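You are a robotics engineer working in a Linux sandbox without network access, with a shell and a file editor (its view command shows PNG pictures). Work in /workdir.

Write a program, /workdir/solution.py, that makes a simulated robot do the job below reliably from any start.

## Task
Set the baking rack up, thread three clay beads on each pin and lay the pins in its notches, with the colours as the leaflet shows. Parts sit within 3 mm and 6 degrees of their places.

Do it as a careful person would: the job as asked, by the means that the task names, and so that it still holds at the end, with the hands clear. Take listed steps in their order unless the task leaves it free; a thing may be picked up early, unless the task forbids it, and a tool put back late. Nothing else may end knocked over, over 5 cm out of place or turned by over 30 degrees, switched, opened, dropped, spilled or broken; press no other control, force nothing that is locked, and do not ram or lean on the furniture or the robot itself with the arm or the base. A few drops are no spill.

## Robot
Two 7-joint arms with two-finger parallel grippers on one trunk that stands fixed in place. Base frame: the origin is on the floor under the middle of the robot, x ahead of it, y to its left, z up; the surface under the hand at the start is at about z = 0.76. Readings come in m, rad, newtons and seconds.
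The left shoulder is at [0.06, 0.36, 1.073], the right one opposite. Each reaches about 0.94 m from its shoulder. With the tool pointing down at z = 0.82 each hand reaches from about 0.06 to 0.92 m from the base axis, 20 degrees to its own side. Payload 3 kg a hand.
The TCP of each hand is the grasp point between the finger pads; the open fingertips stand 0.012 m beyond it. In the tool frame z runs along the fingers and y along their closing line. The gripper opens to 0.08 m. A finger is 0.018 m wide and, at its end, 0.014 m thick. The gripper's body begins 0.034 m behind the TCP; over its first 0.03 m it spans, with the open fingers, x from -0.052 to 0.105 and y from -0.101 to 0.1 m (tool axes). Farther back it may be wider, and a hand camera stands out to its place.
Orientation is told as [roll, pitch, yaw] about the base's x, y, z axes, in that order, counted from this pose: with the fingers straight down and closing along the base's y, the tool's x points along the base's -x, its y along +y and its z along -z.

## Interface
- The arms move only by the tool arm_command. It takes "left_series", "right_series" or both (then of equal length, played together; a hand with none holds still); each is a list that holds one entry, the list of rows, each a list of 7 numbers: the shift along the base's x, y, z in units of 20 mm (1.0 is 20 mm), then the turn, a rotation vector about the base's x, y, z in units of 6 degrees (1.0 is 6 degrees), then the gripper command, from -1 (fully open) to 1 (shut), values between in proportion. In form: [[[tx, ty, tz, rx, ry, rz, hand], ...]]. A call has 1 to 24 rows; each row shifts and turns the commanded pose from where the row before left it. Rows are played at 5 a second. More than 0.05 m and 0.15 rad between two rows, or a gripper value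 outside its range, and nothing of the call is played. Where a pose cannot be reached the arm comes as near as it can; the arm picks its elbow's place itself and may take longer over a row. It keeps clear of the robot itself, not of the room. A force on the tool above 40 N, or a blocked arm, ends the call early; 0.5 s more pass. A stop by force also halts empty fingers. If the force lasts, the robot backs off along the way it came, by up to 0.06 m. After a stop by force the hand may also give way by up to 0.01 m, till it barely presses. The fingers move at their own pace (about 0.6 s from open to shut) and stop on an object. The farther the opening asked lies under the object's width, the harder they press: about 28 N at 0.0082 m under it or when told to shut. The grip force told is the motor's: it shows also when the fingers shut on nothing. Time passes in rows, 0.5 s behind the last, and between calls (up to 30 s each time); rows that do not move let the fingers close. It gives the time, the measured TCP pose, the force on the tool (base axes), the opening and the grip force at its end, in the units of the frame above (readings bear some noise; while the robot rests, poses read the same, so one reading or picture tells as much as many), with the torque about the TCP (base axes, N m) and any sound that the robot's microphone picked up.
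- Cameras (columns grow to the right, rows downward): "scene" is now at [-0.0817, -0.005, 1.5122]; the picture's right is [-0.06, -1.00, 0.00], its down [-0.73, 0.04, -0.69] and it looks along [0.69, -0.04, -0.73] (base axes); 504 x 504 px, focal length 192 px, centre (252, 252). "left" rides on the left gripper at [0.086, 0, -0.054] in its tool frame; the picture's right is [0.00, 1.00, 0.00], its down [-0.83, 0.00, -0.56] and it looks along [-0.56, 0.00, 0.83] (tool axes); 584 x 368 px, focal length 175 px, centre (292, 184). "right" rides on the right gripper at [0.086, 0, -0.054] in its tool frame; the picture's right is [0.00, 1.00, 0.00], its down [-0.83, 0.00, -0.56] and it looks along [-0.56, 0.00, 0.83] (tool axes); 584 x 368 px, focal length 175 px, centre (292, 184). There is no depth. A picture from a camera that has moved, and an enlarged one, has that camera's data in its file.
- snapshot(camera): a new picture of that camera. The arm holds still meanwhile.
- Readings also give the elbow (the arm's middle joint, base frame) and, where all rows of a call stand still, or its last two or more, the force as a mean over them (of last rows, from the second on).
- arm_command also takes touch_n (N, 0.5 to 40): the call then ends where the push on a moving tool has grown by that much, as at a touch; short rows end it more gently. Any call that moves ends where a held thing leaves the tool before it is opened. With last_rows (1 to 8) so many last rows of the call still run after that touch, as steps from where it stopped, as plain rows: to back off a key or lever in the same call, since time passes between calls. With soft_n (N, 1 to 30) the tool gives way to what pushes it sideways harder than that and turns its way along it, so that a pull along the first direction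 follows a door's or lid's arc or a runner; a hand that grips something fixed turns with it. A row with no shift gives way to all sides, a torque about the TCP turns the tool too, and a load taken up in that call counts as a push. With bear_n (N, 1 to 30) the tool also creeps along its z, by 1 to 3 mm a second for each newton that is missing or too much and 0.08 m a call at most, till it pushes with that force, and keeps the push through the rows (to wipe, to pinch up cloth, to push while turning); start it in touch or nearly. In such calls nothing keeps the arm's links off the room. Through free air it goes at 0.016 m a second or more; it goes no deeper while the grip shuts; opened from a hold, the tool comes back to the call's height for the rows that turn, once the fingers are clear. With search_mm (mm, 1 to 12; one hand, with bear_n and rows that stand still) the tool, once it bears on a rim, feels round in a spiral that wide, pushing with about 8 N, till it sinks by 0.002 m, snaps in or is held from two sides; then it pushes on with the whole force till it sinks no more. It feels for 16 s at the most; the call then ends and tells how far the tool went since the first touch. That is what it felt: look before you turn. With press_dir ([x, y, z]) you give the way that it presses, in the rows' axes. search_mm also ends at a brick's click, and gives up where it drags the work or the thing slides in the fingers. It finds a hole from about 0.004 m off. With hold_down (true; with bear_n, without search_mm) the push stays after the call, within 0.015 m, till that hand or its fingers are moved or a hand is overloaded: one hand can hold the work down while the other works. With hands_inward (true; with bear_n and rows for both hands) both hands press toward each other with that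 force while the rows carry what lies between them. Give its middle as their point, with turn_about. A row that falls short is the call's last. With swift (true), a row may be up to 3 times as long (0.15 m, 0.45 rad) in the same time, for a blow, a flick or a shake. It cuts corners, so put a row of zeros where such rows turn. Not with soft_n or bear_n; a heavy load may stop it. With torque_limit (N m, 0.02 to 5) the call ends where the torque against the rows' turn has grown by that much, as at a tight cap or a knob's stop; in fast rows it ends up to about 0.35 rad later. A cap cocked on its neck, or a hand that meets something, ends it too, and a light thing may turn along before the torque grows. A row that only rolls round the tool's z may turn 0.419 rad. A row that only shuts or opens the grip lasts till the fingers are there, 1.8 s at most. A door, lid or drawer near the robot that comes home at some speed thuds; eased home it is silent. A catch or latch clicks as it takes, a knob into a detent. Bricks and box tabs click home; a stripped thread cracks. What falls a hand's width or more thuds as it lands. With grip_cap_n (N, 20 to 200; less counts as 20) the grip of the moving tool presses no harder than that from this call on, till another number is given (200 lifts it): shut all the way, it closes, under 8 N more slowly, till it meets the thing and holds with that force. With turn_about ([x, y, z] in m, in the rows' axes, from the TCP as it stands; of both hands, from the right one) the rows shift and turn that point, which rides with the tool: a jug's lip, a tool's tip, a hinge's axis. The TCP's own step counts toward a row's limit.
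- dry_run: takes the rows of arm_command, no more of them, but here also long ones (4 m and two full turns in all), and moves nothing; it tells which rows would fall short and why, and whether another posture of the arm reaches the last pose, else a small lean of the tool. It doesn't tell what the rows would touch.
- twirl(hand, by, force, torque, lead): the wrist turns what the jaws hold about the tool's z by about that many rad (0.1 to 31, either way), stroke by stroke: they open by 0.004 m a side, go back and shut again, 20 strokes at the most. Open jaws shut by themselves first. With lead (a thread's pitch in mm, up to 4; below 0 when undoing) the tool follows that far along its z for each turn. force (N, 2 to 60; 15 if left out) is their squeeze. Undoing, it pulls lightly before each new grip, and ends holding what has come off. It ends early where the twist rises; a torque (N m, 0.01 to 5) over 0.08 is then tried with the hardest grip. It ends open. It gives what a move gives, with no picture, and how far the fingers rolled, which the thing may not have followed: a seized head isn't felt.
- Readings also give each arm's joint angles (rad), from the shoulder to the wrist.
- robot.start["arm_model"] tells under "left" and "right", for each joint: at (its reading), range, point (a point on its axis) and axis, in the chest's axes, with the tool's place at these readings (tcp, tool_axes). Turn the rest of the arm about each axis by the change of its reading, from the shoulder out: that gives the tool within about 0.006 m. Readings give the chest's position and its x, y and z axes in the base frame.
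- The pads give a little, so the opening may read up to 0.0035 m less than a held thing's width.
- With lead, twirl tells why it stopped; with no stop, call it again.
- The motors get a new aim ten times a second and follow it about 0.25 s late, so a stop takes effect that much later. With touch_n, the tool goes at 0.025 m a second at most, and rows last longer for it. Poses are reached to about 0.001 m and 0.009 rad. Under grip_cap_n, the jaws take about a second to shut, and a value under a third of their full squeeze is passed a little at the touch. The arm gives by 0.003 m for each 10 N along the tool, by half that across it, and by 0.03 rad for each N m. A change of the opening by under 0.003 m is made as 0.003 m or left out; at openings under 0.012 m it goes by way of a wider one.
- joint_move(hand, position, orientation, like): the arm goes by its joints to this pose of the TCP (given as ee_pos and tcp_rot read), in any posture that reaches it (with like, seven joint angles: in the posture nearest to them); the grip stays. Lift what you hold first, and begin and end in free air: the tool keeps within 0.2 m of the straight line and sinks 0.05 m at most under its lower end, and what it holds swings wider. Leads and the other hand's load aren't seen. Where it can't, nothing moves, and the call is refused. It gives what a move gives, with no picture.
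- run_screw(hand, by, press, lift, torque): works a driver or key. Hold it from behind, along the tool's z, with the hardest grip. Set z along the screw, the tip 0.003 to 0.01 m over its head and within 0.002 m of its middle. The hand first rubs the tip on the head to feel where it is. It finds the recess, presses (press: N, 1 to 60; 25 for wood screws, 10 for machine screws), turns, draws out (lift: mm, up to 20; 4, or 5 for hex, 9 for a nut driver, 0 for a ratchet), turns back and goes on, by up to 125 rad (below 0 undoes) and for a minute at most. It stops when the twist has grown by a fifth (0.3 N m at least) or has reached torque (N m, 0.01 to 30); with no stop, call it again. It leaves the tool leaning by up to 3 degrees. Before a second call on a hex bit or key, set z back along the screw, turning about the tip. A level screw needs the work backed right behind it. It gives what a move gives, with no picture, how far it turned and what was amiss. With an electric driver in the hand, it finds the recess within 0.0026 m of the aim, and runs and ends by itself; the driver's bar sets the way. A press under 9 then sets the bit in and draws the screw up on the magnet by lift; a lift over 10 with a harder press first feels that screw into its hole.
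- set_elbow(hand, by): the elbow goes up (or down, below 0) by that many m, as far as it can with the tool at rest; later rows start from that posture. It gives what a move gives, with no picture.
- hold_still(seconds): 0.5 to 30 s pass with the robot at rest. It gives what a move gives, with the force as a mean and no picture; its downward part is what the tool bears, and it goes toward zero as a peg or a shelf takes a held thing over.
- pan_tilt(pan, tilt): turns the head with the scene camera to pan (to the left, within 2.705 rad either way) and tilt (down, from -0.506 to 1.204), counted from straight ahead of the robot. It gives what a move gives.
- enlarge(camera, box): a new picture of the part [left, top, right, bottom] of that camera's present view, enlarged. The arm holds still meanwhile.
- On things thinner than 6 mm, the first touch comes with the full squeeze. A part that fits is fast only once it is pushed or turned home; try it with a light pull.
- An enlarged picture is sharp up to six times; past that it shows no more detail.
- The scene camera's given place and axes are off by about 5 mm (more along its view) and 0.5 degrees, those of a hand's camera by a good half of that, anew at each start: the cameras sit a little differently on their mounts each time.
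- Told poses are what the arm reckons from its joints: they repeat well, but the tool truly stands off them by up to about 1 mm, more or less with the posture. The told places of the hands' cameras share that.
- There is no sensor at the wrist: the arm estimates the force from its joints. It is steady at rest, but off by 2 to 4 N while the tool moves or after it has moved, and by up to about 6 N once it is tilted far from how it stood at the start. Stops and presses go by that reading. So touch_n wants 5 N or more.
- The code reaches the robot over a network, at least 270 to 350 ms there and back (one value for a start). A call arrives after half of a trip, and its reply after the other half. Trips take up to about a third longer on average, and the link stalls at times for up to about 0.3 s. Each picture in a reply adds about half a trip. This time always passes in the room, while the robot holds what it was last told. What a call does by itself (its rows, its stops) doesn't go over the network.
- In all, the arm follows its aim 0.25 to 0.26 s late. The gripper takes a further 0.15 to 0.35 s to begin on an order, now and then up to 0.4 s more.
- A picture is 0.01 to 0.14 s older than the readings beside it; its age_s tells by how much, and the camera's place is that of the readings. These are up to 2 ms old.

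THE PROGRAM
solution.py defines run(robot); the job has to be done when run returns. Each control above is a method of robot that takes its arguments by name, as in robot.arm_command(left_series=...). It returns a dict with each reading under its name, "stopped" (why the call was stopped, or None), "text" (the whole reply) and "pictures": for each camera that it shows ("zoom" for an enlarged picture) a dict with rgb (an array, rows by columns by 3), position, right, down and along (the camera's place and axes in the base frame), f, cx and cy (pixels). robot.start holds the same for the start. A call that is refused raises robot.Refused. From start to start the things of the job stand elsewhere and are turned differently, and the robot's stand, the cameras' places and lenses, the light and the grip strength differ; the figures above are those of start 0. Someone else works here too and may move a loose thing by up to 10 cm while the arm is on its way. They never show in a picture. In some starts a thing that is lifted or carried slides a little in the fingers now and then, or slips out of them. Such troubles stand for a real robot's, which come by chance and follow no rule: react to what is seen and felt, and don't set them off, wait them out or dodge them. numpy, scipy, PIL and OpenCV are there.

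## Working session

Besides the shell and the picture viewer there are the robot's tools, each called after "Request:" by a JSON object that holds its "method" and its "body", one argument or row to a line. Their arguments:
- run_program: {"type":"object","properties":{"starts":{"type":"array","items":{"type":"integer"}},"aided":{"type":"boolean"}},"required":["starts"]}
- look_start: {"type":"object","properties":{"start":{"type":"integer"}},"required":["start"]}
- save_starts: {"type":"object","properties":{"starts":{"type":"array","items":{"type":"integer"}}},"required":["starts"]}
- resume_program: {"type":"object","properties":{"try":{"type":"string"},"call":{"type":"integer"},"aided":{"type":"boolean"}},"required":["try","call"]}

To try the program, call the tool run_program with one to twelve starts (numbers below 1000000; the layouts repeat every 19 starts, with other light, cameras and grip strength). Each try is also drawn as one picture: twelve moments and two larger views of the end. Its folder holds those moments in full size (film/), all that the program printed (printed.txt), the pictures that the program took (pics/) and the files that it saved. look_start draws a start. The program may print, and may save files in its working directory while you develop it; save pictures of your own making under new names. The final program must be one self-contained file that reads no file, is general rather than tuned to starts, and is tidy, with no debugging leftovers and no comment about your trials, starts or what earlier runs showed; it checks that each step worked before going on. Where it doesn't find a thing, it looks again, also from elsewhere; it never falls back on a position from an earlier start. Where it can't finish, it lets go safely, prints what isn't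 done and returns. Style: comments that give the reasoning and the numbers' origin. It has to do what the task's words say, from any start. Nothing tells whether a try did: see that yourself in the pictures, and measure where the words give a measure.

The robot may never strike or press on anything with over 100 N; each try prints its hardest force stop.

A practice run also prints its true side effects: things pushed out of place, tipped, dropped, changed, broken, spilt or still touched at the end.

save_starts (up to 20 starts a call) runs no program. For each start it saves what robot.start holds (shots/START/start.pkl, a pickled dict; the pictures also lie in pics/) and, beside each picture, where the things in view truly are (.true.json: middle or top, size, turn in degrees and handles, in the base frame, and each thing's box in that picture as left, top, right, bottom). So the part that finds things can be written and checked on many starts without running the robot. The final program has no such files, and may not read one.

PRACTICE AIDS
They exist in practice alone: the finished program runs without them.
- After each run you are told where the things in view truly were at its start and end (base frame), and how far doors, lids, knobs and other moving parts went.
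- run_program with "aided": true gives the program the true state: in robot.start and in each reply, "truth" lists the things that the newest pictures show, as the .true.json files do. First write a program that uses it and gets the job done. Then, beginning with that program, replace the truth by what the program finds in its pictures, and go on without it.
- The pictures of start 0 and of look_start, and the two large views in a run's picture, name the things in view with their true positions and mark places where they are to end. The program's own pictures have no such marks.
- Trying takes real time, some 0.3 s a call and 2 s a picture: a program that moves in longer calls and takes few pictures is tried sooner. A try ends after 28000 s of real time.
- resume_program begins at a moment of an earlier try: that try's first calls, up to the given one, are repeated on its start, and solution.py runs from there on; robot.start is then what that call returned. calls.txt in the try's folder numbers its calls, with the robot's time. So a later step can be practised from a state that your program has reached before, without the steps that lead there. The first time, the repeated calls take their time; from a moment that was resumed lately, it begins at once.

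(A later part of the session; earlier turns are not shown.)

Request:
{"method": "run_program", "body": {
  "starts": [224,225,226,227,228,229,230,231,232,233,234,241]
}}

```text
start 224: the program ran to its end; ended at 1177 s after 617 calls; force stops 0; side effects: none; picture: runs/056_start224/film.png
truly, at the start (base frame, m): notched rack side middle [0.635, 0.265, 0.797], turned -90.0 degrees; notched rack side middle [0.635, 0.225, 0.797], turned -90.0 degrees; bead pin middle [0.57, 0.15, 0.835], turned -90.0 degrees; clay bead middle [0.509, 0.039, 0.779], turned 156.0 degrees; clay bead middle [0.635, -0.218, 0.779], turned -15.0 degrees; clay bead middle [0.716, -0.265, 0.779], turned 29.0 degrees; bead pin middle [0.635, 0.15, 0.835], turned -90.0 degrees; clay bead middle [0.458, -0.155, 0.77], turned 7.0 degrees; clay bead middle [0.51, -0.275, 0.779], turned -24.0 degrees; clay bead middle [0.455, -0.276, 0.77], turned 91.0 degrees; bead pin middle [0.7, 0.15, 0.835], turned -90.0 degrees; clay bead middle [0.705, -0.203, 0.779], turned 61.0 degrees; clay bead middle [0.657, -0.107, 0.779], turned 172.0 degrees; clay bead middle [0.576, -0.098, 0.779], turned -43.0 degrees; bead board middle [0.62, 0.01, 0.775], turned -90.0 degrees; baking rack base middle [0.66, 0.01, 0.776], turned -90.0 degrees
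truly, at the end (base frame, m): notched rack side middle [0.66, 0.048, 0.797], turned -90.0 degrees; notched rack side middle [0.66, -0.028, 0.797], turned -90.0 degrees; bead pin middle [0.62, 0.01, 0.809], turned -1.0 degrees; clay bead middle [0.701, 0.029, 0.809], turned -1.0 degrees; clay bead middle [0.7, 0.009, 0.809], turned 179.0 degrees; clay bead middle [0.7, -0.011, 0.809], turned -1.0 degrees; bead pin middle [0.66, 0.009, 0.809], turned 179.0 degrees; clay bead middle [0.661, 0.031, 0.809], turned -1.0 degrees; clay bead middle [0.661, 0.01, 0.809], turned 179.0 degrees; clay bead middle [0.66, -0.01, 0.809], turned -1.0 degrees; bead pin middle [0.7, 0.009, 0.809], turned 179.0 degrees; clay bead middle [0.621, 0.03, 0.809], turned -1.0 degrees; clay bead middle [0.62, 0.01, 0.809], turned -1.0 degrees; clay bead middle [0.62, -0.01, 0.809], turned 179.0 degrees
Trying again: bead 1 of the far pin is no longer as it was.
The rack is set up and all three pins lie in it.

start 225: the program ran to its end; ended at 1085 s after 596 calls; force stops 0; side effects: none; picture: runs/056_start225/film.png
truly, at the start (base frame, m): notched rack side middle [0.884, 0.198, 0.797], turned -135.0 degrees; notched rack side middle [0.856, 0.17, 0.797], turned -135.0 degrees; bead pin middle [0.757, 0.163, 0.835], turned -135.0 degrees; clay bead middle [0.659, 0.185, 0.779], turned 115.0 degrees; clay bead middle [0.587, -0.011, 0.779], turned 37.0 degrees; clay bead middle [0.542, -0.037, 0.779], turned 60.0 degrees; bead pin middle [0.803, 0.117, 0.835], turned -135.0 degrees; clay bead middle [0.631, 0.052, 0.779], turned 36.0 degrees; clay bead middle [0.586, 0.097, 0.779], turned 122.0 degrees; bead pin middle [0.849, 0.071, 0.835], turned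 -135.0 degrees; clay bead middle [0.514, -0.135, 0.779], turned -5.0 degrees; clay bead middle [0.541, -0.32, 0.77], turned 120.0 degrees; clay bead middle [0.613, 0.152, 0.779], turned -22.0 degrees; bead rack leaflet middle [0.919, -0.169, 0.893], turned -136.0 degrees; baking rack base middle [0.721, 0.0, 0.776], turned -135.0 degrees; bead board middle [0.693, 0.028, 0.775], turned -135.0 degrees
truly, at the end (base frame, m): notched rack side middle [0.749, 0.027, 0.797], turned -135.0 degrees; notched rack side middle [0.694, -0.027, 0.797], turned -135.0 degrees; bead pin middle [0.693, 0.028, 0.809], turned 135.0 degrees; clay bead middle [0.765, -0.014, 0.809], turned 135.0 degrees; clay bead middle [0.75, -0.029, 0.809], turned -45.0 degrees; clay bead middle [0.735, -0.043, 0.809], turned -45.0 degrees; bead pin middle [0.722, 0.0, 0.809], turned 135.0 degrees; clay bead middle [0.736, 0.014, 0.809], turned -45.0 degrees; clay bead middle [0.722, 0.0, 0.809], turned -45.0 degrees; clay bead middle [0.708, -0.014, 0.809], turned -45.0 degrees; bead pin middle [0.75, -0.029, 0.809], turned 135.0 degrees; clay bead middle [0.707, 0.042, 0.809], turned -45.0 degrees; clay bead middle [0.693, 0.028, 0.809], turned 135.0 degrees; clay bead middle [0.679, 0.014, 0.809], turned 135.0 degrees
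The rack is set up and all three pins lie in it.

start 226: the program ran to its end; ended at 1186 s after 647 calls; force stops 0; side effects: none; picture: runs/056_start226/film.png
truly, at the start (base frame, m): notched rack side middle [0.884, 0.198, 0.797], turned -135.0 degrees; notched rack side middle [0.856, 0.17, 0.797], turned -135.0 degrees; bead pin middle [0.757, 0.163, 0.835], turned -135.0 degrees; clay bead middle [0.612, 0.029, 0.779], turned -129.0 degrees; clay bead middle [0.636, -0.091, 0.779], turned 57.0 degrees; clay bead middle [0.525, -0.081, 0.779], turned 147.0 degrees; bead pin middle [0.803, 0.117, 0.835], turned -135.0 degrees; clay bead middle [0.595, -0.241, 0.779], turned 27.0 degrees; clay bead middle [0.402, -0.072, 0.779], turned -64.0 degrees; clay bead middle [0.481, 0.044, 0.77], turned 119.0 degrees; bead pin middle [0.849, 0.071, 0.835], turned -135.0 degrees; clay bead middle [0.583, 0.147, 0.77], turned 72.0 degrees; clay bead middle [0.461, -0.147, 0.779], turned 174.0 degrees; clay bead middle [0.523, -0.146, 0.779], turned -56.0 degrees; burnt clay offcut middle [0.682, -0.435, 0.764], turned -83.0 degrees; burnt clay offcut middle [0.721, -0.424, 0.766], turned -135.0 degrees
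truly, at the end (base frame, m): notched rack side middle [0.748, 0.028, 0.797], turned -135.0 degrees; notched rack side middle [0.694, -0.027, 0.797], turned -135.0 degrees; bead pin middle [0.692, 0.028, 0.809], turned 135.0 degrees; clay bead middle [0.763, -0.014, 0.809], turned -45.0 degrees; clay bead middle [0.749, -0.028, 0.809], turned -45.0 degrees; clay bead middle [0.735, -0.042, 0.809], turned -45.0 degrees; bead pin middle [0.721, 0.0, 0.809], turned 135.0 degrees; clay bead middle [0.736, 0.016, 0.809], turned 135.0 degrees; clay bead middle [0.722, 0.001, 0.809], turned -45.0 degrees; clay bead middle [0.707, -0.013, 0.809], turned 135.0 degrees; bead pin middle [0.748, -0.029, 0.809], turned 135.0 degrees; clay bead middle [0.707, 0.043, 0.809], turned -45.0 degrees; clay bead middle [0.692, 0.029, 0.809], turned -45.0 degrees; clay bead middle [0.679, 0.014, 0.809], turned -45.0 degrees
Trying again: bead 2 of the middle pin is no longer as it was.
The rack is set up and all three pins lie in it.

start 227: the program ran to its end; ended at 1058 s after 583 calls; force stops 0; side effects: none; picture: runs/056_start227/film.png
truly, at the start (base frame, m): notched rack side middle [0.813, 0.127, 0.797], turned -135.0 degrees; notched rack side middle [0.785, 0.099, 0.797], turned -135.0 degrees; bead pin middle [0.686, 0.092, 0.835], turned -135.0 degrees; clay bead middle [0.477, -0.005, 0.779], turned 117.0 degrees; clay bead middle [0.506, 0.027, 0.779], turned -8.0 degrees; clay bead middle [0.407, -0.01, 0.77], turned 32.0 degrees; bead pin middle [0.732, 0.046, 0.835], turned -135.0 degrees; clay bead middle [0.422, -0.336, 0.77], turned -60.0 degrees; clay bead middle [0.462, -0.188, 0.779], turned 42.0 degrees; clay bead middle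 [0.528, -0.029, 0.779], turned -148.0 degrees; bead pin middle [0.778, 0.0, 0.835], turned -135.0 degrees; clay bead middle [0.588, 0.078, 0.779], turned 79.0 degrees; clay bead middle [0.418, -0.213, 0.779], turned -52.0 degrees; clay bead middle [0.596, -0.163, 0.779], turned -150.0 degrees; bead rack leaflet middle [0.799, -0.273, 0.893], turned -132.0 degrees; baking rack base middle [0.651, -0.071, 0.776], turned -135.0 degrees
truly, at the end (base frame, m): notched rack side middle [0.677, -0.043, 0.797], turned -135.0 degrees; notched rack side middle [0.623, -0.097, 0.797], turned -135.0 degrees; bead pin middle [0.621, -0.042, 0.809], turned -44.0 degrees; clay bead middle [0.692, -0.085, 0.809], turned 135.0 degrees; clay bead middle [0.678, -0.099, 0.809], turned -45.0 degrees; clay bead middle [0.664, -0.113, 0.809], turned 135.0 degrees; bead pin middle [0.65, -0.071, 0.809], turned 135.0 degrees; clay bead middle [0.665, -0.056, 0.809], turned -45.0 degrees; clay bead middle [0.65, -0.071, 0.809], turned -45.0 degrees; clay bead middle [0.636, -0.085, 0.809], turned 135.0 degrees; bead pin middle [0.678, -0.099, 0.809], turned 135.0 degrees; clay bead middle [0.635, -0.028, 0.809], turned -44.0 degrees; clay bead middle [0.621, -0.042, 0.809], turned -44.0 degrees; clay bead middle [0.607, -0.056, 0.809], turned 136.0 degrees; kitchen scale tare button middle [0.445, -0.876, 0.929], slid to -0.0 (shut 0.0, open 0.002)
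truly, parts that move: kitchen scale tare button slides from 0 (shut) to 2 (open) mm: -0 at the start, -0 to -0 on the way, -0 at the end
The rack is set up and all three pins lie in it.

start 228: the program ran to its end; ended at 1158 s after 610 calls; force stops 0; side effects: none; picture: runs/056_start228/film.png
truly, at the start (base frame, m): notched rack side middle [0.813, 0.198, 0.797], turned -135.0 degrees; notched rack side middle [0.785, 0.17, 0.797], turned -135.0 degrees; bead pin middle [0.686, 0.163, 0.835], turned -135.0 degrees; clay bead middle [0.407, -0.013, 0.779], turned -52.0 degrees; clay bead middle [0.459, 0.106, 0.77], turned -134.0 degrees; clay bead middle [0.573, 0.172, 0.779], turned -41.0 degrees; bead pin middle [0.732, 0.117, 0.835], turned -135.0 degrees; clay bead middle [0.513, -0.226, 0.779], turned 22.0 degrees; clay bead middle [0.39, -0.24, 0.77], turned -61.0 degrees; clay bead middle [0.43, -0.072, 0.779], turned -17.0 degrees; bead pin middle [0.778, 0.071, 0.835], turned -135.0 degrees; clay bead middle [0.51, 0.148, 0.77], turned -9.0 degrees; clay bead middle [0.598, -0.094, 0.779], turned 1.0 degrees; clay bead middle [0.527, -0.169, 0.779], turned 157.0 degrees; bead rack leaflet middle [0.814, -0.198, 0.893], turned -134.0 degrees; bead board middle [0.622, 0.028, 0.775], turned -135.0 degrees
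truly, at the end (base frame, m): notched rack side middle [0.678, 0.028, 0.797], turned -135.0 degrees; notched rack side middle [0.624, -0.027, 0.797], turned -135.0 degrees; bead pin middle [0.622, 0.029, 0.809], turned 136.0 degrees; clay bead middle [0.692, -0.014, 0.809], turned -45.0 degrees; clay bead middle [0.678, -0.028, 0.809], turned -24.0 degrees; clay bead middle [0.664, -0.042, 0.809], turned 156.0 degrees; bead pin middle [0.651, 0.0, 0.809], turned 135.0 degrees; clay bead middle [0.664, 0.014, 0.809], turned -45.0 degrees; clay bead middle [0.65, 0.0, 0.809], turned 135.0 degrees; clay bead middle [0.636, -0.014, 0.809], turned -45.0 degrees; bead pin middle [0.678, -0.028, 0.809], turned 135.0 degrees; clay bead middle [0.637, 0.043, 0.809], turned 136.0 degrees; clay bead middle [0.623, 0.029, 0.809], turned -45.0 degrees; clay bead middle [0.609, 0.015, 0.809], turned 135.0 degrees; kitchen scale tare button middle [0.445, -0.805, 0.929], slid to -0.0 (shut 0.0, open 0.002)
truly, parts that move: kitchen scale tare button slides from 0 (shut) to 2 (open) mm: -0 at the start, -0 to -0 on the way, -0 at the end
Trying again: bead 3 of the near pin is no longer as it was.
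The rack is set up and all three pins lie in it.

start 229: the program ran to its end; ended at 1091 s after 583 calls; force stops 0; side effects: none; picture: runs/056_start229/film.png
truly, at the start (base frame, m): notched rack side middle [0.635, 0.265, 0.797], turned -90.0 degrees; notched rack side middle [0.635, 0.225, 0.797], turned -90.0 degrees; bead pin middle [0.57, 0.15, 0.835], turned -90.0 degrees; clay bead middle [0.448, -0.086, 0.77], turned 68.0 degrees; clay bead middle [0.583, -0.247, 0.779], turned -13.0 degrees; clay bead middle [0.553, -0.056, 0.779], turned 36.0 degrees; bead pin middle [0.635, 0.15, 0.835], turned -90.0 degrees; clay bead middle [0.506, 0.018, 0.779], turned -9.0 degrees; clay bead middle [0.509, -0.236, 0.779], turned 46.0 degrees; clay bead middle [0.508, -0.068, 0.779], turned -38.0 degrees; bead pin middle [0.7, 0.15, 0.835], turned -90.0 degrees; clay bead middle [0.776, -0.299, 0.77], turned -49.0 degrees; clay bead middle [0.631, -0.224, 0.779], turned -76.0 degrees; clay bead middle [0.635, -0.113, 0.779], turned 73.0 degrees; baking rack base middle [0.66, 0.01, 0.776], turned -90.0 degrees; bead board middle [0.62, 0.01, 0.775], turned -90.0 degrees
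truly, at the end (base frame, m): notched rack side middle [0.66, 0.048, 0.797], turned -90.0 degrees; notched rack side middle [0.661, -0.029, 0.797], turned -90.0 degrees; bead pin middle [0.62, 0.01, 0.809], turned -180.0 degrees; clay bead middle [0.7, 0.03, 0.809], turned -179.0 degrees; clay bead middle [0.7, 0.01, 0.809], turned 2.0 degrees; clay bead middle [0.701, -0.01, 0.809], turned -179.0 degrees; bead pin middle [0.661, 0.01, 0.809], turned 180.0 degrees; clay bead middle [0.661, 0.03, 0.809], turned 180.0 degrees; clay bead middle [0.661, 0.01, 0.809], turned 180.0 degrees; clay bead middle [0.661, -0.01, 0.809], turned 180.0 degrees; bead pin middle [0.7, 0.01, 0.809], turned -179.0 degrees; clay bead middle [0.62, 0.03, 0.809], turned -180.0 degrees; clay bead middle [0.621, 0.01, 0.809], turned 0.0 degrees; clay bead middle [0.62, -0.01, 0.809], turned -180.0 degrees
The rack is set up and all three pins lie in it.

start 230: the program ran to its end; ended at 1148 s after 612 calls; force stops 0; side effects: none; picture: runs/056_start230/film.png
truly, at the start (base frame, m): notched rack side middle [0.485, 0.615, 0.797], turned -90.0 degrees; notched rack side middle [0.485, 0.575, 0.797], turned -90.0 degrees; bead pin middle [0.42, 0.5, 0.835], turned -90.0 degrees; clay bead middle [0.362, 0.432, 0.779], turned 54.0 degrees; clay bead middle [0.422, 0.273, 0.779], turned 84.0 degrees; clay bead middle [0.306, 0.272, 0.77], turned 167.0 degrees; bead pin middle [0.485, 0.5, 0.835], turned -90.0 degrees; clay bead middle [0.361, 0.309, 0.779], turned 23.0 degrees; clay bead middle [0.5, 0.114, 0.779], turned -38.0 degrees; clay bead middle [0.59, 0.07, 0.779], turned 62.0 degrees; bead pin middle [0.55, 0.5, 0.835], turned -90.0 degrees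; clay bead middle [0.544, 0.461, 0.779], turned 144.0 degrees; clay bead middle [0.445, 0.098, 0.779], turned -109.0 degrees; clay bead middle [0.497, 0.065, 0.779], turned 75.0 degrees; bead board middle [0.47, 0.36, 0.775], turned -90.0 degrees; baking rack base middle [0.51, 0.36, 0.776], turned -90.0 degrees
truly, at the end (base frame, m): notched rack side middle [0.51, 0.398, 0.797], turned -90.0 degrees; notched rack side middle [0.51, 0.321, 0.797], turned -90.0 degrees; bead pin middle [0.47, 0.36, 0.809], turned 0.0 degrees; clay bead middle [0.55, 0.379, 0.809], turned 0.0 degrees; clay bead middle [0.551, 0.359, 0.809], turned 0.0 degrees; clay bead middle [0.55, 0.339, 0.809], turned 180.0 degrees; bead pin middle [0.51, 0.359, 0.809], turned 0.0 degrees; clay bead middle [0.51, 0.38, 0.809], turned 0.0 degrees; clay bead middle [0.51, 0.36, 0.809], turned 0.0 degrees; clay bead middle [0.51, 0.34, 0.809], turned 180.0 degrees; bead pin middle [0.55, 0.359, 0.809], turned 0.0 degrees; clay bead middle [0.47, 0.38, 0.809], turned 0.0 degrees; clay bead middle [0.47, 0.36, 0.809], turned 0.0 degrees; clay bead middle [0.47, 0.339, 0.809], turned 180.0 degrees
The rack is set up and all three pins lie in it.

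start 231: the program ran to its end; ended at 1161 s after 593 calls; force stops 0; side effects: none; picture: runs/056_start231/film.png
truly, at the start (base frame, m): notched rack side middle [0.884, 0.198, 0.797], turned -135.0 degrees; notched rack side middle [0.856, 0.17, 0.797], turned -135.0 degrees; bead pin middle [0.757, 0.163, 0.835], turned -135.0 degrees; clay bead middle [0.797, 0.17, 0.779], turned 51.0 degrees; clay bead middle [0.622, 0.05, 0.779], turned 28.0 degrees; clay bead middle [0.359, -0.135, 0.77], turned 168.0 degrees; bead pin middle [0.803, 0.117, 0.835], turned -135.0 degrees; clay bead middle [0.487, -0.237, 0.77], turned -97.0 degrees; clay bead middle [0.405, -0.013, 0.77], turned 55.0 degrees; clay bead middle [0.535, -0.074, 0.779], turned -9.0 degrees; clay bead middle [0.71, 0.129, 0.779], turned 24.0 degrees; clay bead middle [0.518, 0.1, 0.77], turned -168.0 degrees; clay bead middle [0.541, 0.036, 0.779], turned -5.0 degrees; bead board middle [0.693, 0.028, 0.775], turned -135.0 degrees; baking rack base middle [0.721, 0.0, 0.776], turned -135.0 degrees; bead rack leaflet middle [0.867, -0.204, 0.893], turned -132.0 degrees
truly, at the end (base frame, m): notched rack side middle [0.748, 0.028, 0.797], turned -135.0 degrees; notched rack side middle [0.694, -0.026, 0.797], turned -135.0 degrees; bead pin middle [0.693, 0.029, 0.809], turned 135.0 degrees; clay bead middle [0.763, -0.013, 0.809], turned 135.0 degrees; clay bead middle [0.749, -0.028, 0.809], turned 135.0 degrees; clay bead middle [0.734, -0.042, 0.809], turned -45.0 degrees; bead pin middle [0.721, 0.001, 0.809], turned 135.0 degrees; clay bead middle [0.735, 0.015, 0.809], turned 135.0 degrees; clay bead middle [0.721, 0.001, 0.809], turned 135.0 degrees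; clay bead middle [0.707, -0.013, 0.809], turned -46.0 degrees; bead pin middle [0.748, -0.028, 0.809], turned 135.0 degrees; clay bead middle [0.707, 0.043, 0.809], turned -45.0 degrees; clay bead middle [0.693, 0.029, 0.809], turned -45.0 degrees; clay bead middle [0.679, 0.015, 0.809], turned -45.0 degrees
The rack is set up and all three pins lie in it.

start 232: the program ran to its end; ended at 904 s after 532 calls; force stops 0; side effects: none; picture: runs/056_start232/film.png
truly, at the start (base frame, m): notched rack side middle [0.813, 0.127, 0.797], turned -135.0 degrees; notched rack side middle [0.785, 0.099, 0.797], turned -135.0 degrees; bead pin middle [0.686, 0.092, 0.835], turned -135.0 degrees; clay bead middle [0.528, -0.102, 0.779], turned 32.0 degrees; clay bead middle [0.558, -0.216, 0.779], turned -156.0 degrees; clay bead middle [0.481, -0.093, 0.779], turned 120.0 degrees; bead pin middle [0.732, 0.046, 0.835], turned -135.0 degrees; clay bead middle [0.455, -0.286, 0.779], turned 163.0 degrees; clay bead middle [0.451, -0.03, 0.779], turned 86.0 degrees; clay bead middle [0.479, -0.231, 0.779], turned 133.0 degrees; bead pin middle [0.778, 0.0, 0.835], turned -135.0 degrees; clay bead middle [0.339, -0.146, 0.779], turned 12.0 degrees; clay bead middle [0.503, -0.307, 0.779], turned 167.0 degrees; clay bead middle [0.472, 0.054, 0.77], turned -146.0 degrees; burnt clay offcut middle [0.611, -0.506, 0.764], turned -83.0 degrees; burnt clay offcut middle [0.651, -0.495, 0.766], turned -135.0 degrees
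truly, at the end (base frame, m): notched rack side middle [0.677, -0.044, 0.797], turned -135.0 degrees; notched rack side middle [0.623, -0.098, 0.797], turned -135.0 degrees; bead pin middle [0.622, -0.042, 0.809], turned -45.0 degrees; clay bead middle [0.693, -0.085, 0.809], turned -45.0 degrees; clay bead middle [0.679, -0.099, 0.809], turned 135.0 degrees; clay bead middle [0.665, -0.113, 0.809], turned 135.0 degrees; bead pin middle [0.65, -0.071, 0.809], turned 135.0 degrees; clay bead middle [0.665, -0.056, 0.809], turned -45.0 degrees; clay bead middle [0.651, -0.07, 0.809], turned 135.0 degrees; clay bead middle [0.637, -0.084, 0.809], turned 135.0 degrees; bead pin middle [0.679, -0.1, 0.809], turned 135.0 degrees; clay bead middle [0.637, -0.028, 0.809], turned -45.0 degrees; clay bead middle [0.622, -0.042, 0.809], turned 135.0 degrees; clay bead middle [0.608, -0.056, 0.809], turned -45.0 degrees; kitchen scale tare button middle [0.445, -0.876, 0.929], slid to -0.0 (shut 0.0, open 0.002)
truly, parts that move: kitchen scale tare button slides from 0 (shut) to 2 (open) mm: -0 at the start, -0 to -0 on the way, -0 at the end
The rack is set up and all three pins lie in it.

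start 233: the program ran to its end; ended at 1215 s after 619 calls; force stops 0; side effects: none; picture: runs/056_start233/film.png
truly, at the start (base frame, m): notched rack side middle [0.435, 0.665, 0.797], turned -90.0 degrees; notched rack side middle [0.435, 0.625, 0.797], turned -90.0 degrees; bead pin middle [0.37, 0.55, 0.835], turned -90.0 degrees; clay bead middle [0.494, 0.177, 0.779], turned -9.0 degrees; clay bead middle [0.315, 0.407, 0.779], turned 110.0 degrees; clay bead middle [0.461, 0.593, 0.779], turned -153.0 degrees; bead pin middle [0.435, 0.55, 0.835], turned -90.0 degrees; clay bead middle [0.275, 0.074, 0.77], turned 76.0 degrees; clay bead middle [0.612, 0.16, 0.77], turned 151.0 degrees; clay bead middle [0.354, 0.224, 0.779], turned 23.0 degrees; bead pin middle [0.5, 0.55, 0.835], turned -90.0 degrees; clay bead middle [0.284, 0.449, 0.779], turned 171.0 degrees; clay bead middle [0.503, 0.118, 0.779], turned -32.0 degrees; clay bead middle [0.297, 0.189, 0.779], turned -101.0 degrees; bead board middle [0.42, 0.41, 0.775], turned -90.0 degrees; baking rack base middle [0.46, 0.41, 0.776], turned -90.0 degrees
truly, at the end (base frame, m): notched rack side middle [0.46, 0.448, 0.797], turned -90.0 degrees; notched rack side middle [0.46, 0.372, 0.797], turned -90.0 degrees; bead pin middle [0.42, 0.41, 0.809], turned 0.0 degrees; clay bead middle [0.5, 0.429, 0.809], turned 0.0 degrees; clay bead middle [0.5, 0.409, 0.809], turned 0.0 degrees; clay bead middle [0.5, 0.389, 0.809], turned -180.0 degrees; bead pin middle [0.46, 0.41, 0.809], turned 0.0 degrees; clay bead middle [0.46, 0.43, 0.809], turned -180.0 degrees; clay bead middle [0.46, 0.41, 0.809], turned -180.0 degrees; clay bead middle [0.46, 0.39, 0.809],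 turned 0.0 degrees; bead pin middle [0.5, 0.409, 0.809], turned 0.0 degrees; clay bead middle [0.419, 0.43, 0.809], turned -180.0 degrees; clay bead middle [0.42, 0.41, 0.809], turned 0.0 degrees; clay bead middle [0.42, 0.39, 0.809], turned 0.0 degrees
The rack is set up and all three pins lie in it.

start 234: the program ran to its end; ended at 1256 s after 671 calls; force stops 0; side effects: none; picture: runs/056_start234/film.png
truly, at the start (base frame, m): notched rack side middle [0.635, 0.265, 0.797], turned -90.0 degrees; notched rack side middle [0.635, 0.225, 0.797], turned -90.0 degrees; bead pin middle [0.57, 0.15, 0.835], turned -90.0 degrees; clay bead middle [0.476, 0.161, 0.779], turned 31.0 degrees; clay bead middle [0.574, -0.258, 0.779], turned 33.0 degrees; clay bead middle [0.672, -0.231, 0.779], turned 146.0 degrees; bead pin middle [0.635, 0.15, 0.835], turned -90.0 degrees; clay bead middle [0.596, -0.168, 0.779], turned 29.0 degrees; clay bead middle [0.785, -0.236, 0.77], turned 87.0 degrees; clay bead middle [0.57, -0.112, 0.779], turned -110.0 degrees; bead pin middle [0.7, 0.15, 0.835], turned -90.0 degrees; clay bead middle [0.508, -0.014, 0.779], turned -55.0 degrees; clay bead middle [0.691, -0.326, 0.77], turned -26.0 degrees; clay bead middle [0.484, -0.084, 0.779], turned -111.0 degrees; bead board middle [0.62, 0.01, 0.775], turned -90.0 degrees; baking rack base middle [0.66, 0.01, 0.776], turned -90.0 degrees
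truly, at the end (base frame, m): notched rack side middle [0.66, 0.048, 0.797], turned -90.0 degrees; notched rack side middle [0.66, -0.029, 0.797], turned -90.0 degrees; bead pin middle [0.62, 0.009, 0.809], turned 0.0 degrees; clay bead middle [0.7, 0.03, 0.809], turned -180.0 degrees; clay bead middle [0.701, 0.01, 0.809], turned -180.0 degrees; clay bead middle [0.701, -0.01, 0.809], turned -180.0 degrees; bead pin middle [0.66, 0.009, 0.809], turned 180.0 degrees; clay bead middle [0.66, 0.031, 0.809], turned 180.0 degrees; clay bead middle [0.66, 0.009, 0.809], turned -3.0 degrees; clay bead middle [0.66, -0.011, 0.809], turned 180.0 degrees; bead pin middle [0.701, 0.009, 0.809], turned -180.0 degrees; clay bead middle [0.62, 0.03, 0.809], turned 0.0 degrees; clay bead middle [0.62, 0.01, 0.809], turned 0.0 degrees; clay bead middle [0.62, -0.01, 0.809], turned -178.0 degrees
Trying again: bead 2 of the far pin is no longer as it was.
The rack is set up and all three pins lie in it.

start 241: the program ran to its end; ended at 1012 s after 582 calls; force stops 0; side effects: none; picture: runs/056_start241/film.png
truly, at the start (base frame, m): notched rack side middle [0.884, 0.198, 0.797], turned -135.0 degrees; notched rack side middle [0.856, 0.17, 0.797], turned -135.0 degrees; bead pin middle [0.757, 0.163, 0.835], turned -135.0 degrees; clay bead middle [0.791, 0.079, 0.779], turned -135.0 degrees; clay bead middle [0.609, 0.056, 0.779], turned 86.0 degrees; clay bead middle [0.617, -0.163, 0.779], turned 57.0 degrees; bead pin middle [0.803, 0.117, 0.835], turned -135.0 degrees; clay bead middle [0.631, -0.042, 0.779], turned 135.0 degrees; clay bead middle [0.574, 0.174, 0.77], turned -154.0 degrees; clay bead middle [0.528, -0.097, 0.779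], turned 168.0 degrees; bead pin middle [0.849, 0.071, 0.835], turned -135.0 degrees; clay bead middle [0.588, -0.235, 0.779], turned -62.0 degrees; clay bead middle [0.548, -0.152, 0.779], turned -85.0 degrees; clay bead middle [0.437, -0.034, 0.779], turned -172.0 degrees; burnt clay offcut middle [0.682, -0.435, 0.764], turned -83.0 degrees; baking rack base middle [0.721, 0.0, 0.776], turned -135.0 degrees
truly, at the end (base frame, m): notched rack side middle [0.748, 0.027, 0.797], turned -135.0 degrees; notched rack side middle [0.694, -0.027, 0.797], turned -135.0 degrees; bead pin middle [0.693, 0.027, 0.809], turned 135.0 degrees; clay bead middle [0.764, -0.013, 0.809], turned 135.0 degrees; clay bead middle [0.75, -0.028, 0.809], turned -45.0 degrees; clay bead middle [0.736, -0.042, 0.809], turned -45.0 degrees; bead pin middle [0.721, 0.0, 0.809], turned 135.0 degrees; clay bead middle [0.736, 0.014, 0.809], turned 135.0 degrees; clay bead middle [0.721, 0.0, 0.809], turned 135.0 degrees; clay bead middle [0.707, -0.014, 0.809], turned 135.0 degrees; bead pin middle [0.75, -0.028, 0.809], turned 135.0 degrees; clay bead middle [0.708, 0.042, 0.809], turned -45.0 degrees; clay bead middle [0.693, 0.028, 0.809], turned 135.0 degrees; clay bead middle [0.679, 0.014, 0.809], turned 135.0 degrees
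The rack is set up and all three pins lie in it.
```

```bash
cd /workdir && cat > t_final.py <<'EOF'
import numpy as np, glob
from PIL import Image, ImageDraw
r=np.sqrt(.5)
# x,y in mm as printed: side, side, near pin, far's beads, middle pin, middle's beads, far pin, near's beads
E={224:((660,10),-90,"660 48 660 -28 620 10 701 29 700 9 700 -11 660 9 661 31 661 10 660 -10 700 9 621 30 620 10 620 -10"),
225:((721.3,0),-135,"749 27 694 -27 693 28 765 -14 750 -29 735 -43 722 0 736 14 722 0 708 -14 750 -29 707 42 693 28 679 14"),
226:((721.3,0),-135,"748 28 694 -27 692 28 763 -14 749 -28 735 -42 721 0 736 16 722 1 707 -13 748 -29 707 43 692 29 679 14"),
227:((650.6,-70.7),-135,"677 -43 623 -97 621 -42 692 -85 678 -99 664 -113 650 -71 665 -56 650 -71 636 -85 678 -99 635 -28 621 -42 607 -56"),
228:((650.6,0),-135,"678 28 624 -27 622 29 692 -14 678 -28 664 -42 651 0 664 14 650 0 636 -14 678 -28 637 43 623 29 609 15"),
229:((660,10),-90,"660 48 661 -29 620 10 700 30 700 10 701 -10 661 10 661 30 661 10 661 -10 700 10 620 30 621 10 620 -10"),
230:((510,360),-90,"510 398 510 321 470 360 550 379 551 359 550 339 510 359 510 380 510 360 510 340 550 359 470 380 470 360 470 339"),
231:((721.3,0),-135,"748 28 694 -26 693 29 763 -13 749 -28 734 -42 721 1 735 15 721 1 707 -13 748 -28 707 43 693 29 679 15"),
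232:((650.6,-70.7),-135,"677 -44 623 -98 622 -42 693 -85 679 -99 665 -113 650 -71 665 -56 651 -70 637 -84 679 -100 637 -28 622 -42 608 -56"),
233:((460,410),-90,"460 448 460 372 420 410 500 429 500 409 500 389 460 410 460 430 460 410 460 390 500 409 419 430 420 410 420 390"),
234:((660,10),-90,"660 48 660 -29 620 9 700 30 701 10 701 -10 660 9 660 31 660 9 660 -11 701 9 620 30 620 10 620 -10"),
241:((721.3,0),-135,"748 27 694 -27 693 27 764 -13 750 -28 736 -42 721 0 736 14 721 0 707 -14 750 -28 708 42 693 28 679 14")}
T=np.array([(-38.5,0),(38.5,0),(0,-40),(-21,40),(0,40),(21,40),(0,0),(-21,0),(0,0),(21,0),(0,40),(-21,-40),(0,-40),(21,-40)])
W=Image.new('RGB',(1752,1472))
for i,(s,(o,yaw,t)) in enumerate(E.items()):
    p=np.array(t.split(),float).reshape(-1,2)-o; a=np.radians(yaw); R=np.array([[np.cos(a),-np.sin(a)],[np.sin(a),np.cos(a)]])
    e=np.linalg.norm(p@R-T,axis=1); print(s,'sides',e[:2].max().round(1),'pins',e[[2,6,10]].max().round(1),'beads',np.delete(e,[0,1,2,6,10]).max().round(1))
    f=sorted(glob.glob(f'runs/056_start{s}/pics/*_zoom.png'))[-2]
    im=Image.open(f).convert('RGB'); im.thumbnail((584,368)); ImageDraw.Draw(im).text((5,5),str(s),fill='red'); W.paste(im,((i%3)*584,(i//3)*368))
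W.save('v/end056.png')
EOF
python3 t_final.py; cmp solution.py v/final_v9.py && cmp solution.py runs/056_start224/solution.py && echo same
```

```text
224 sides 0.5 pins 1.0 beads 2.2
225 sides 0.5 pins 0.8 beads 1.8
226 sides 0.9 pins 1.7 beads 1.9
227 sides 1.0 pins 1.4 beads 2.2
228 sides 0.8 pins 0.9 beads 2.2
229 sides 1.1 pins 1.0 beads 1.4
230 sides 0.5 pins 1.0 beads 2.0
231 sides 1.2 pins 1.6 beads 1.9
232 sides 1.0 pins 1.0 beads 2.0
233 sides 0.5 pins 1.0 beads 2.0
234 sides 0.5 pins 1.4 beads 1.4
241 sides 0.6 pins 1.3 beads 1.7
same
```

View /workdir/v/end056.png

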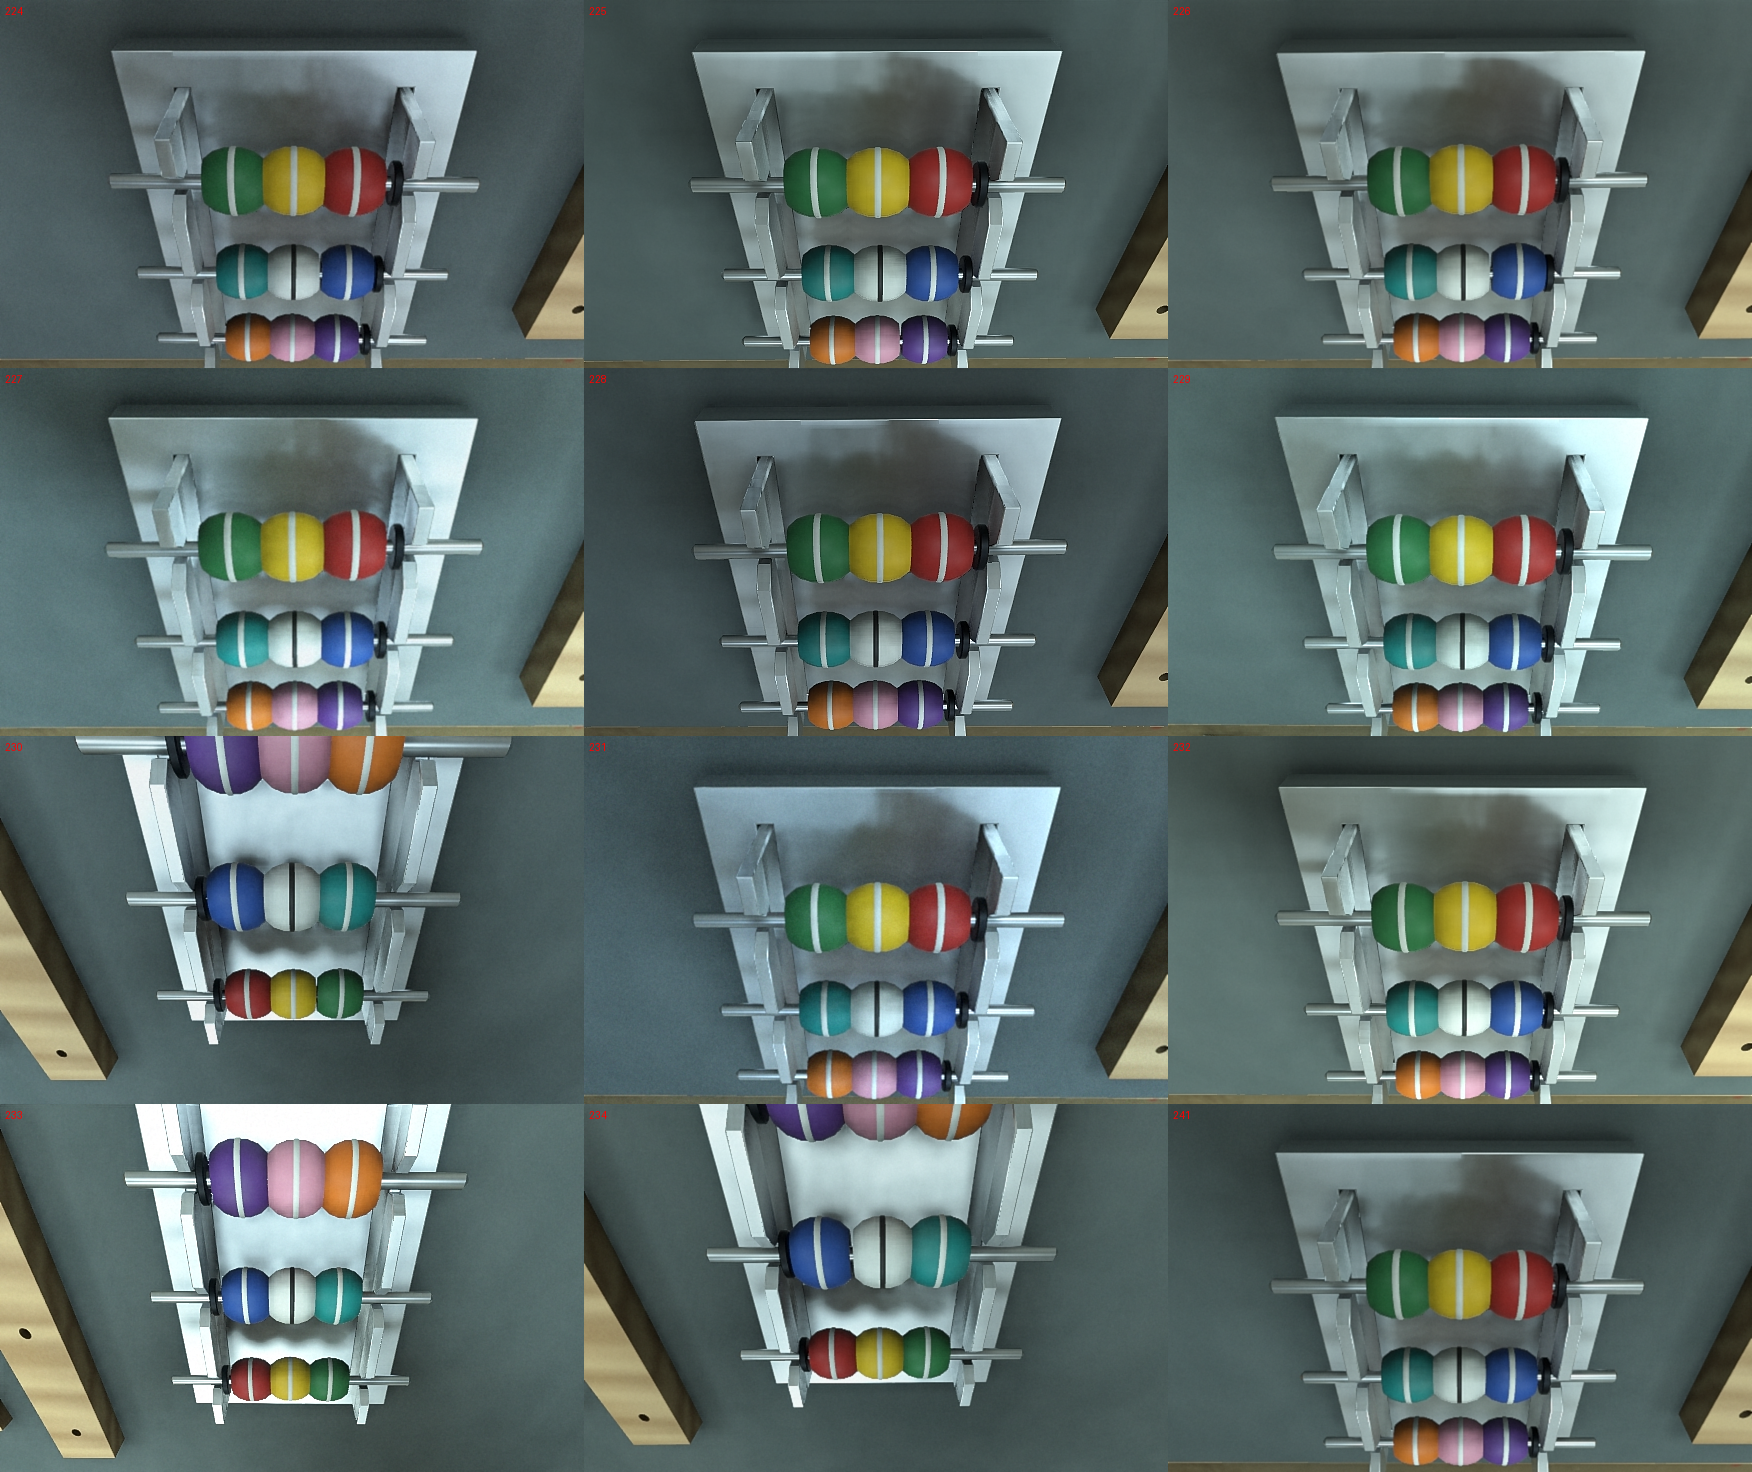

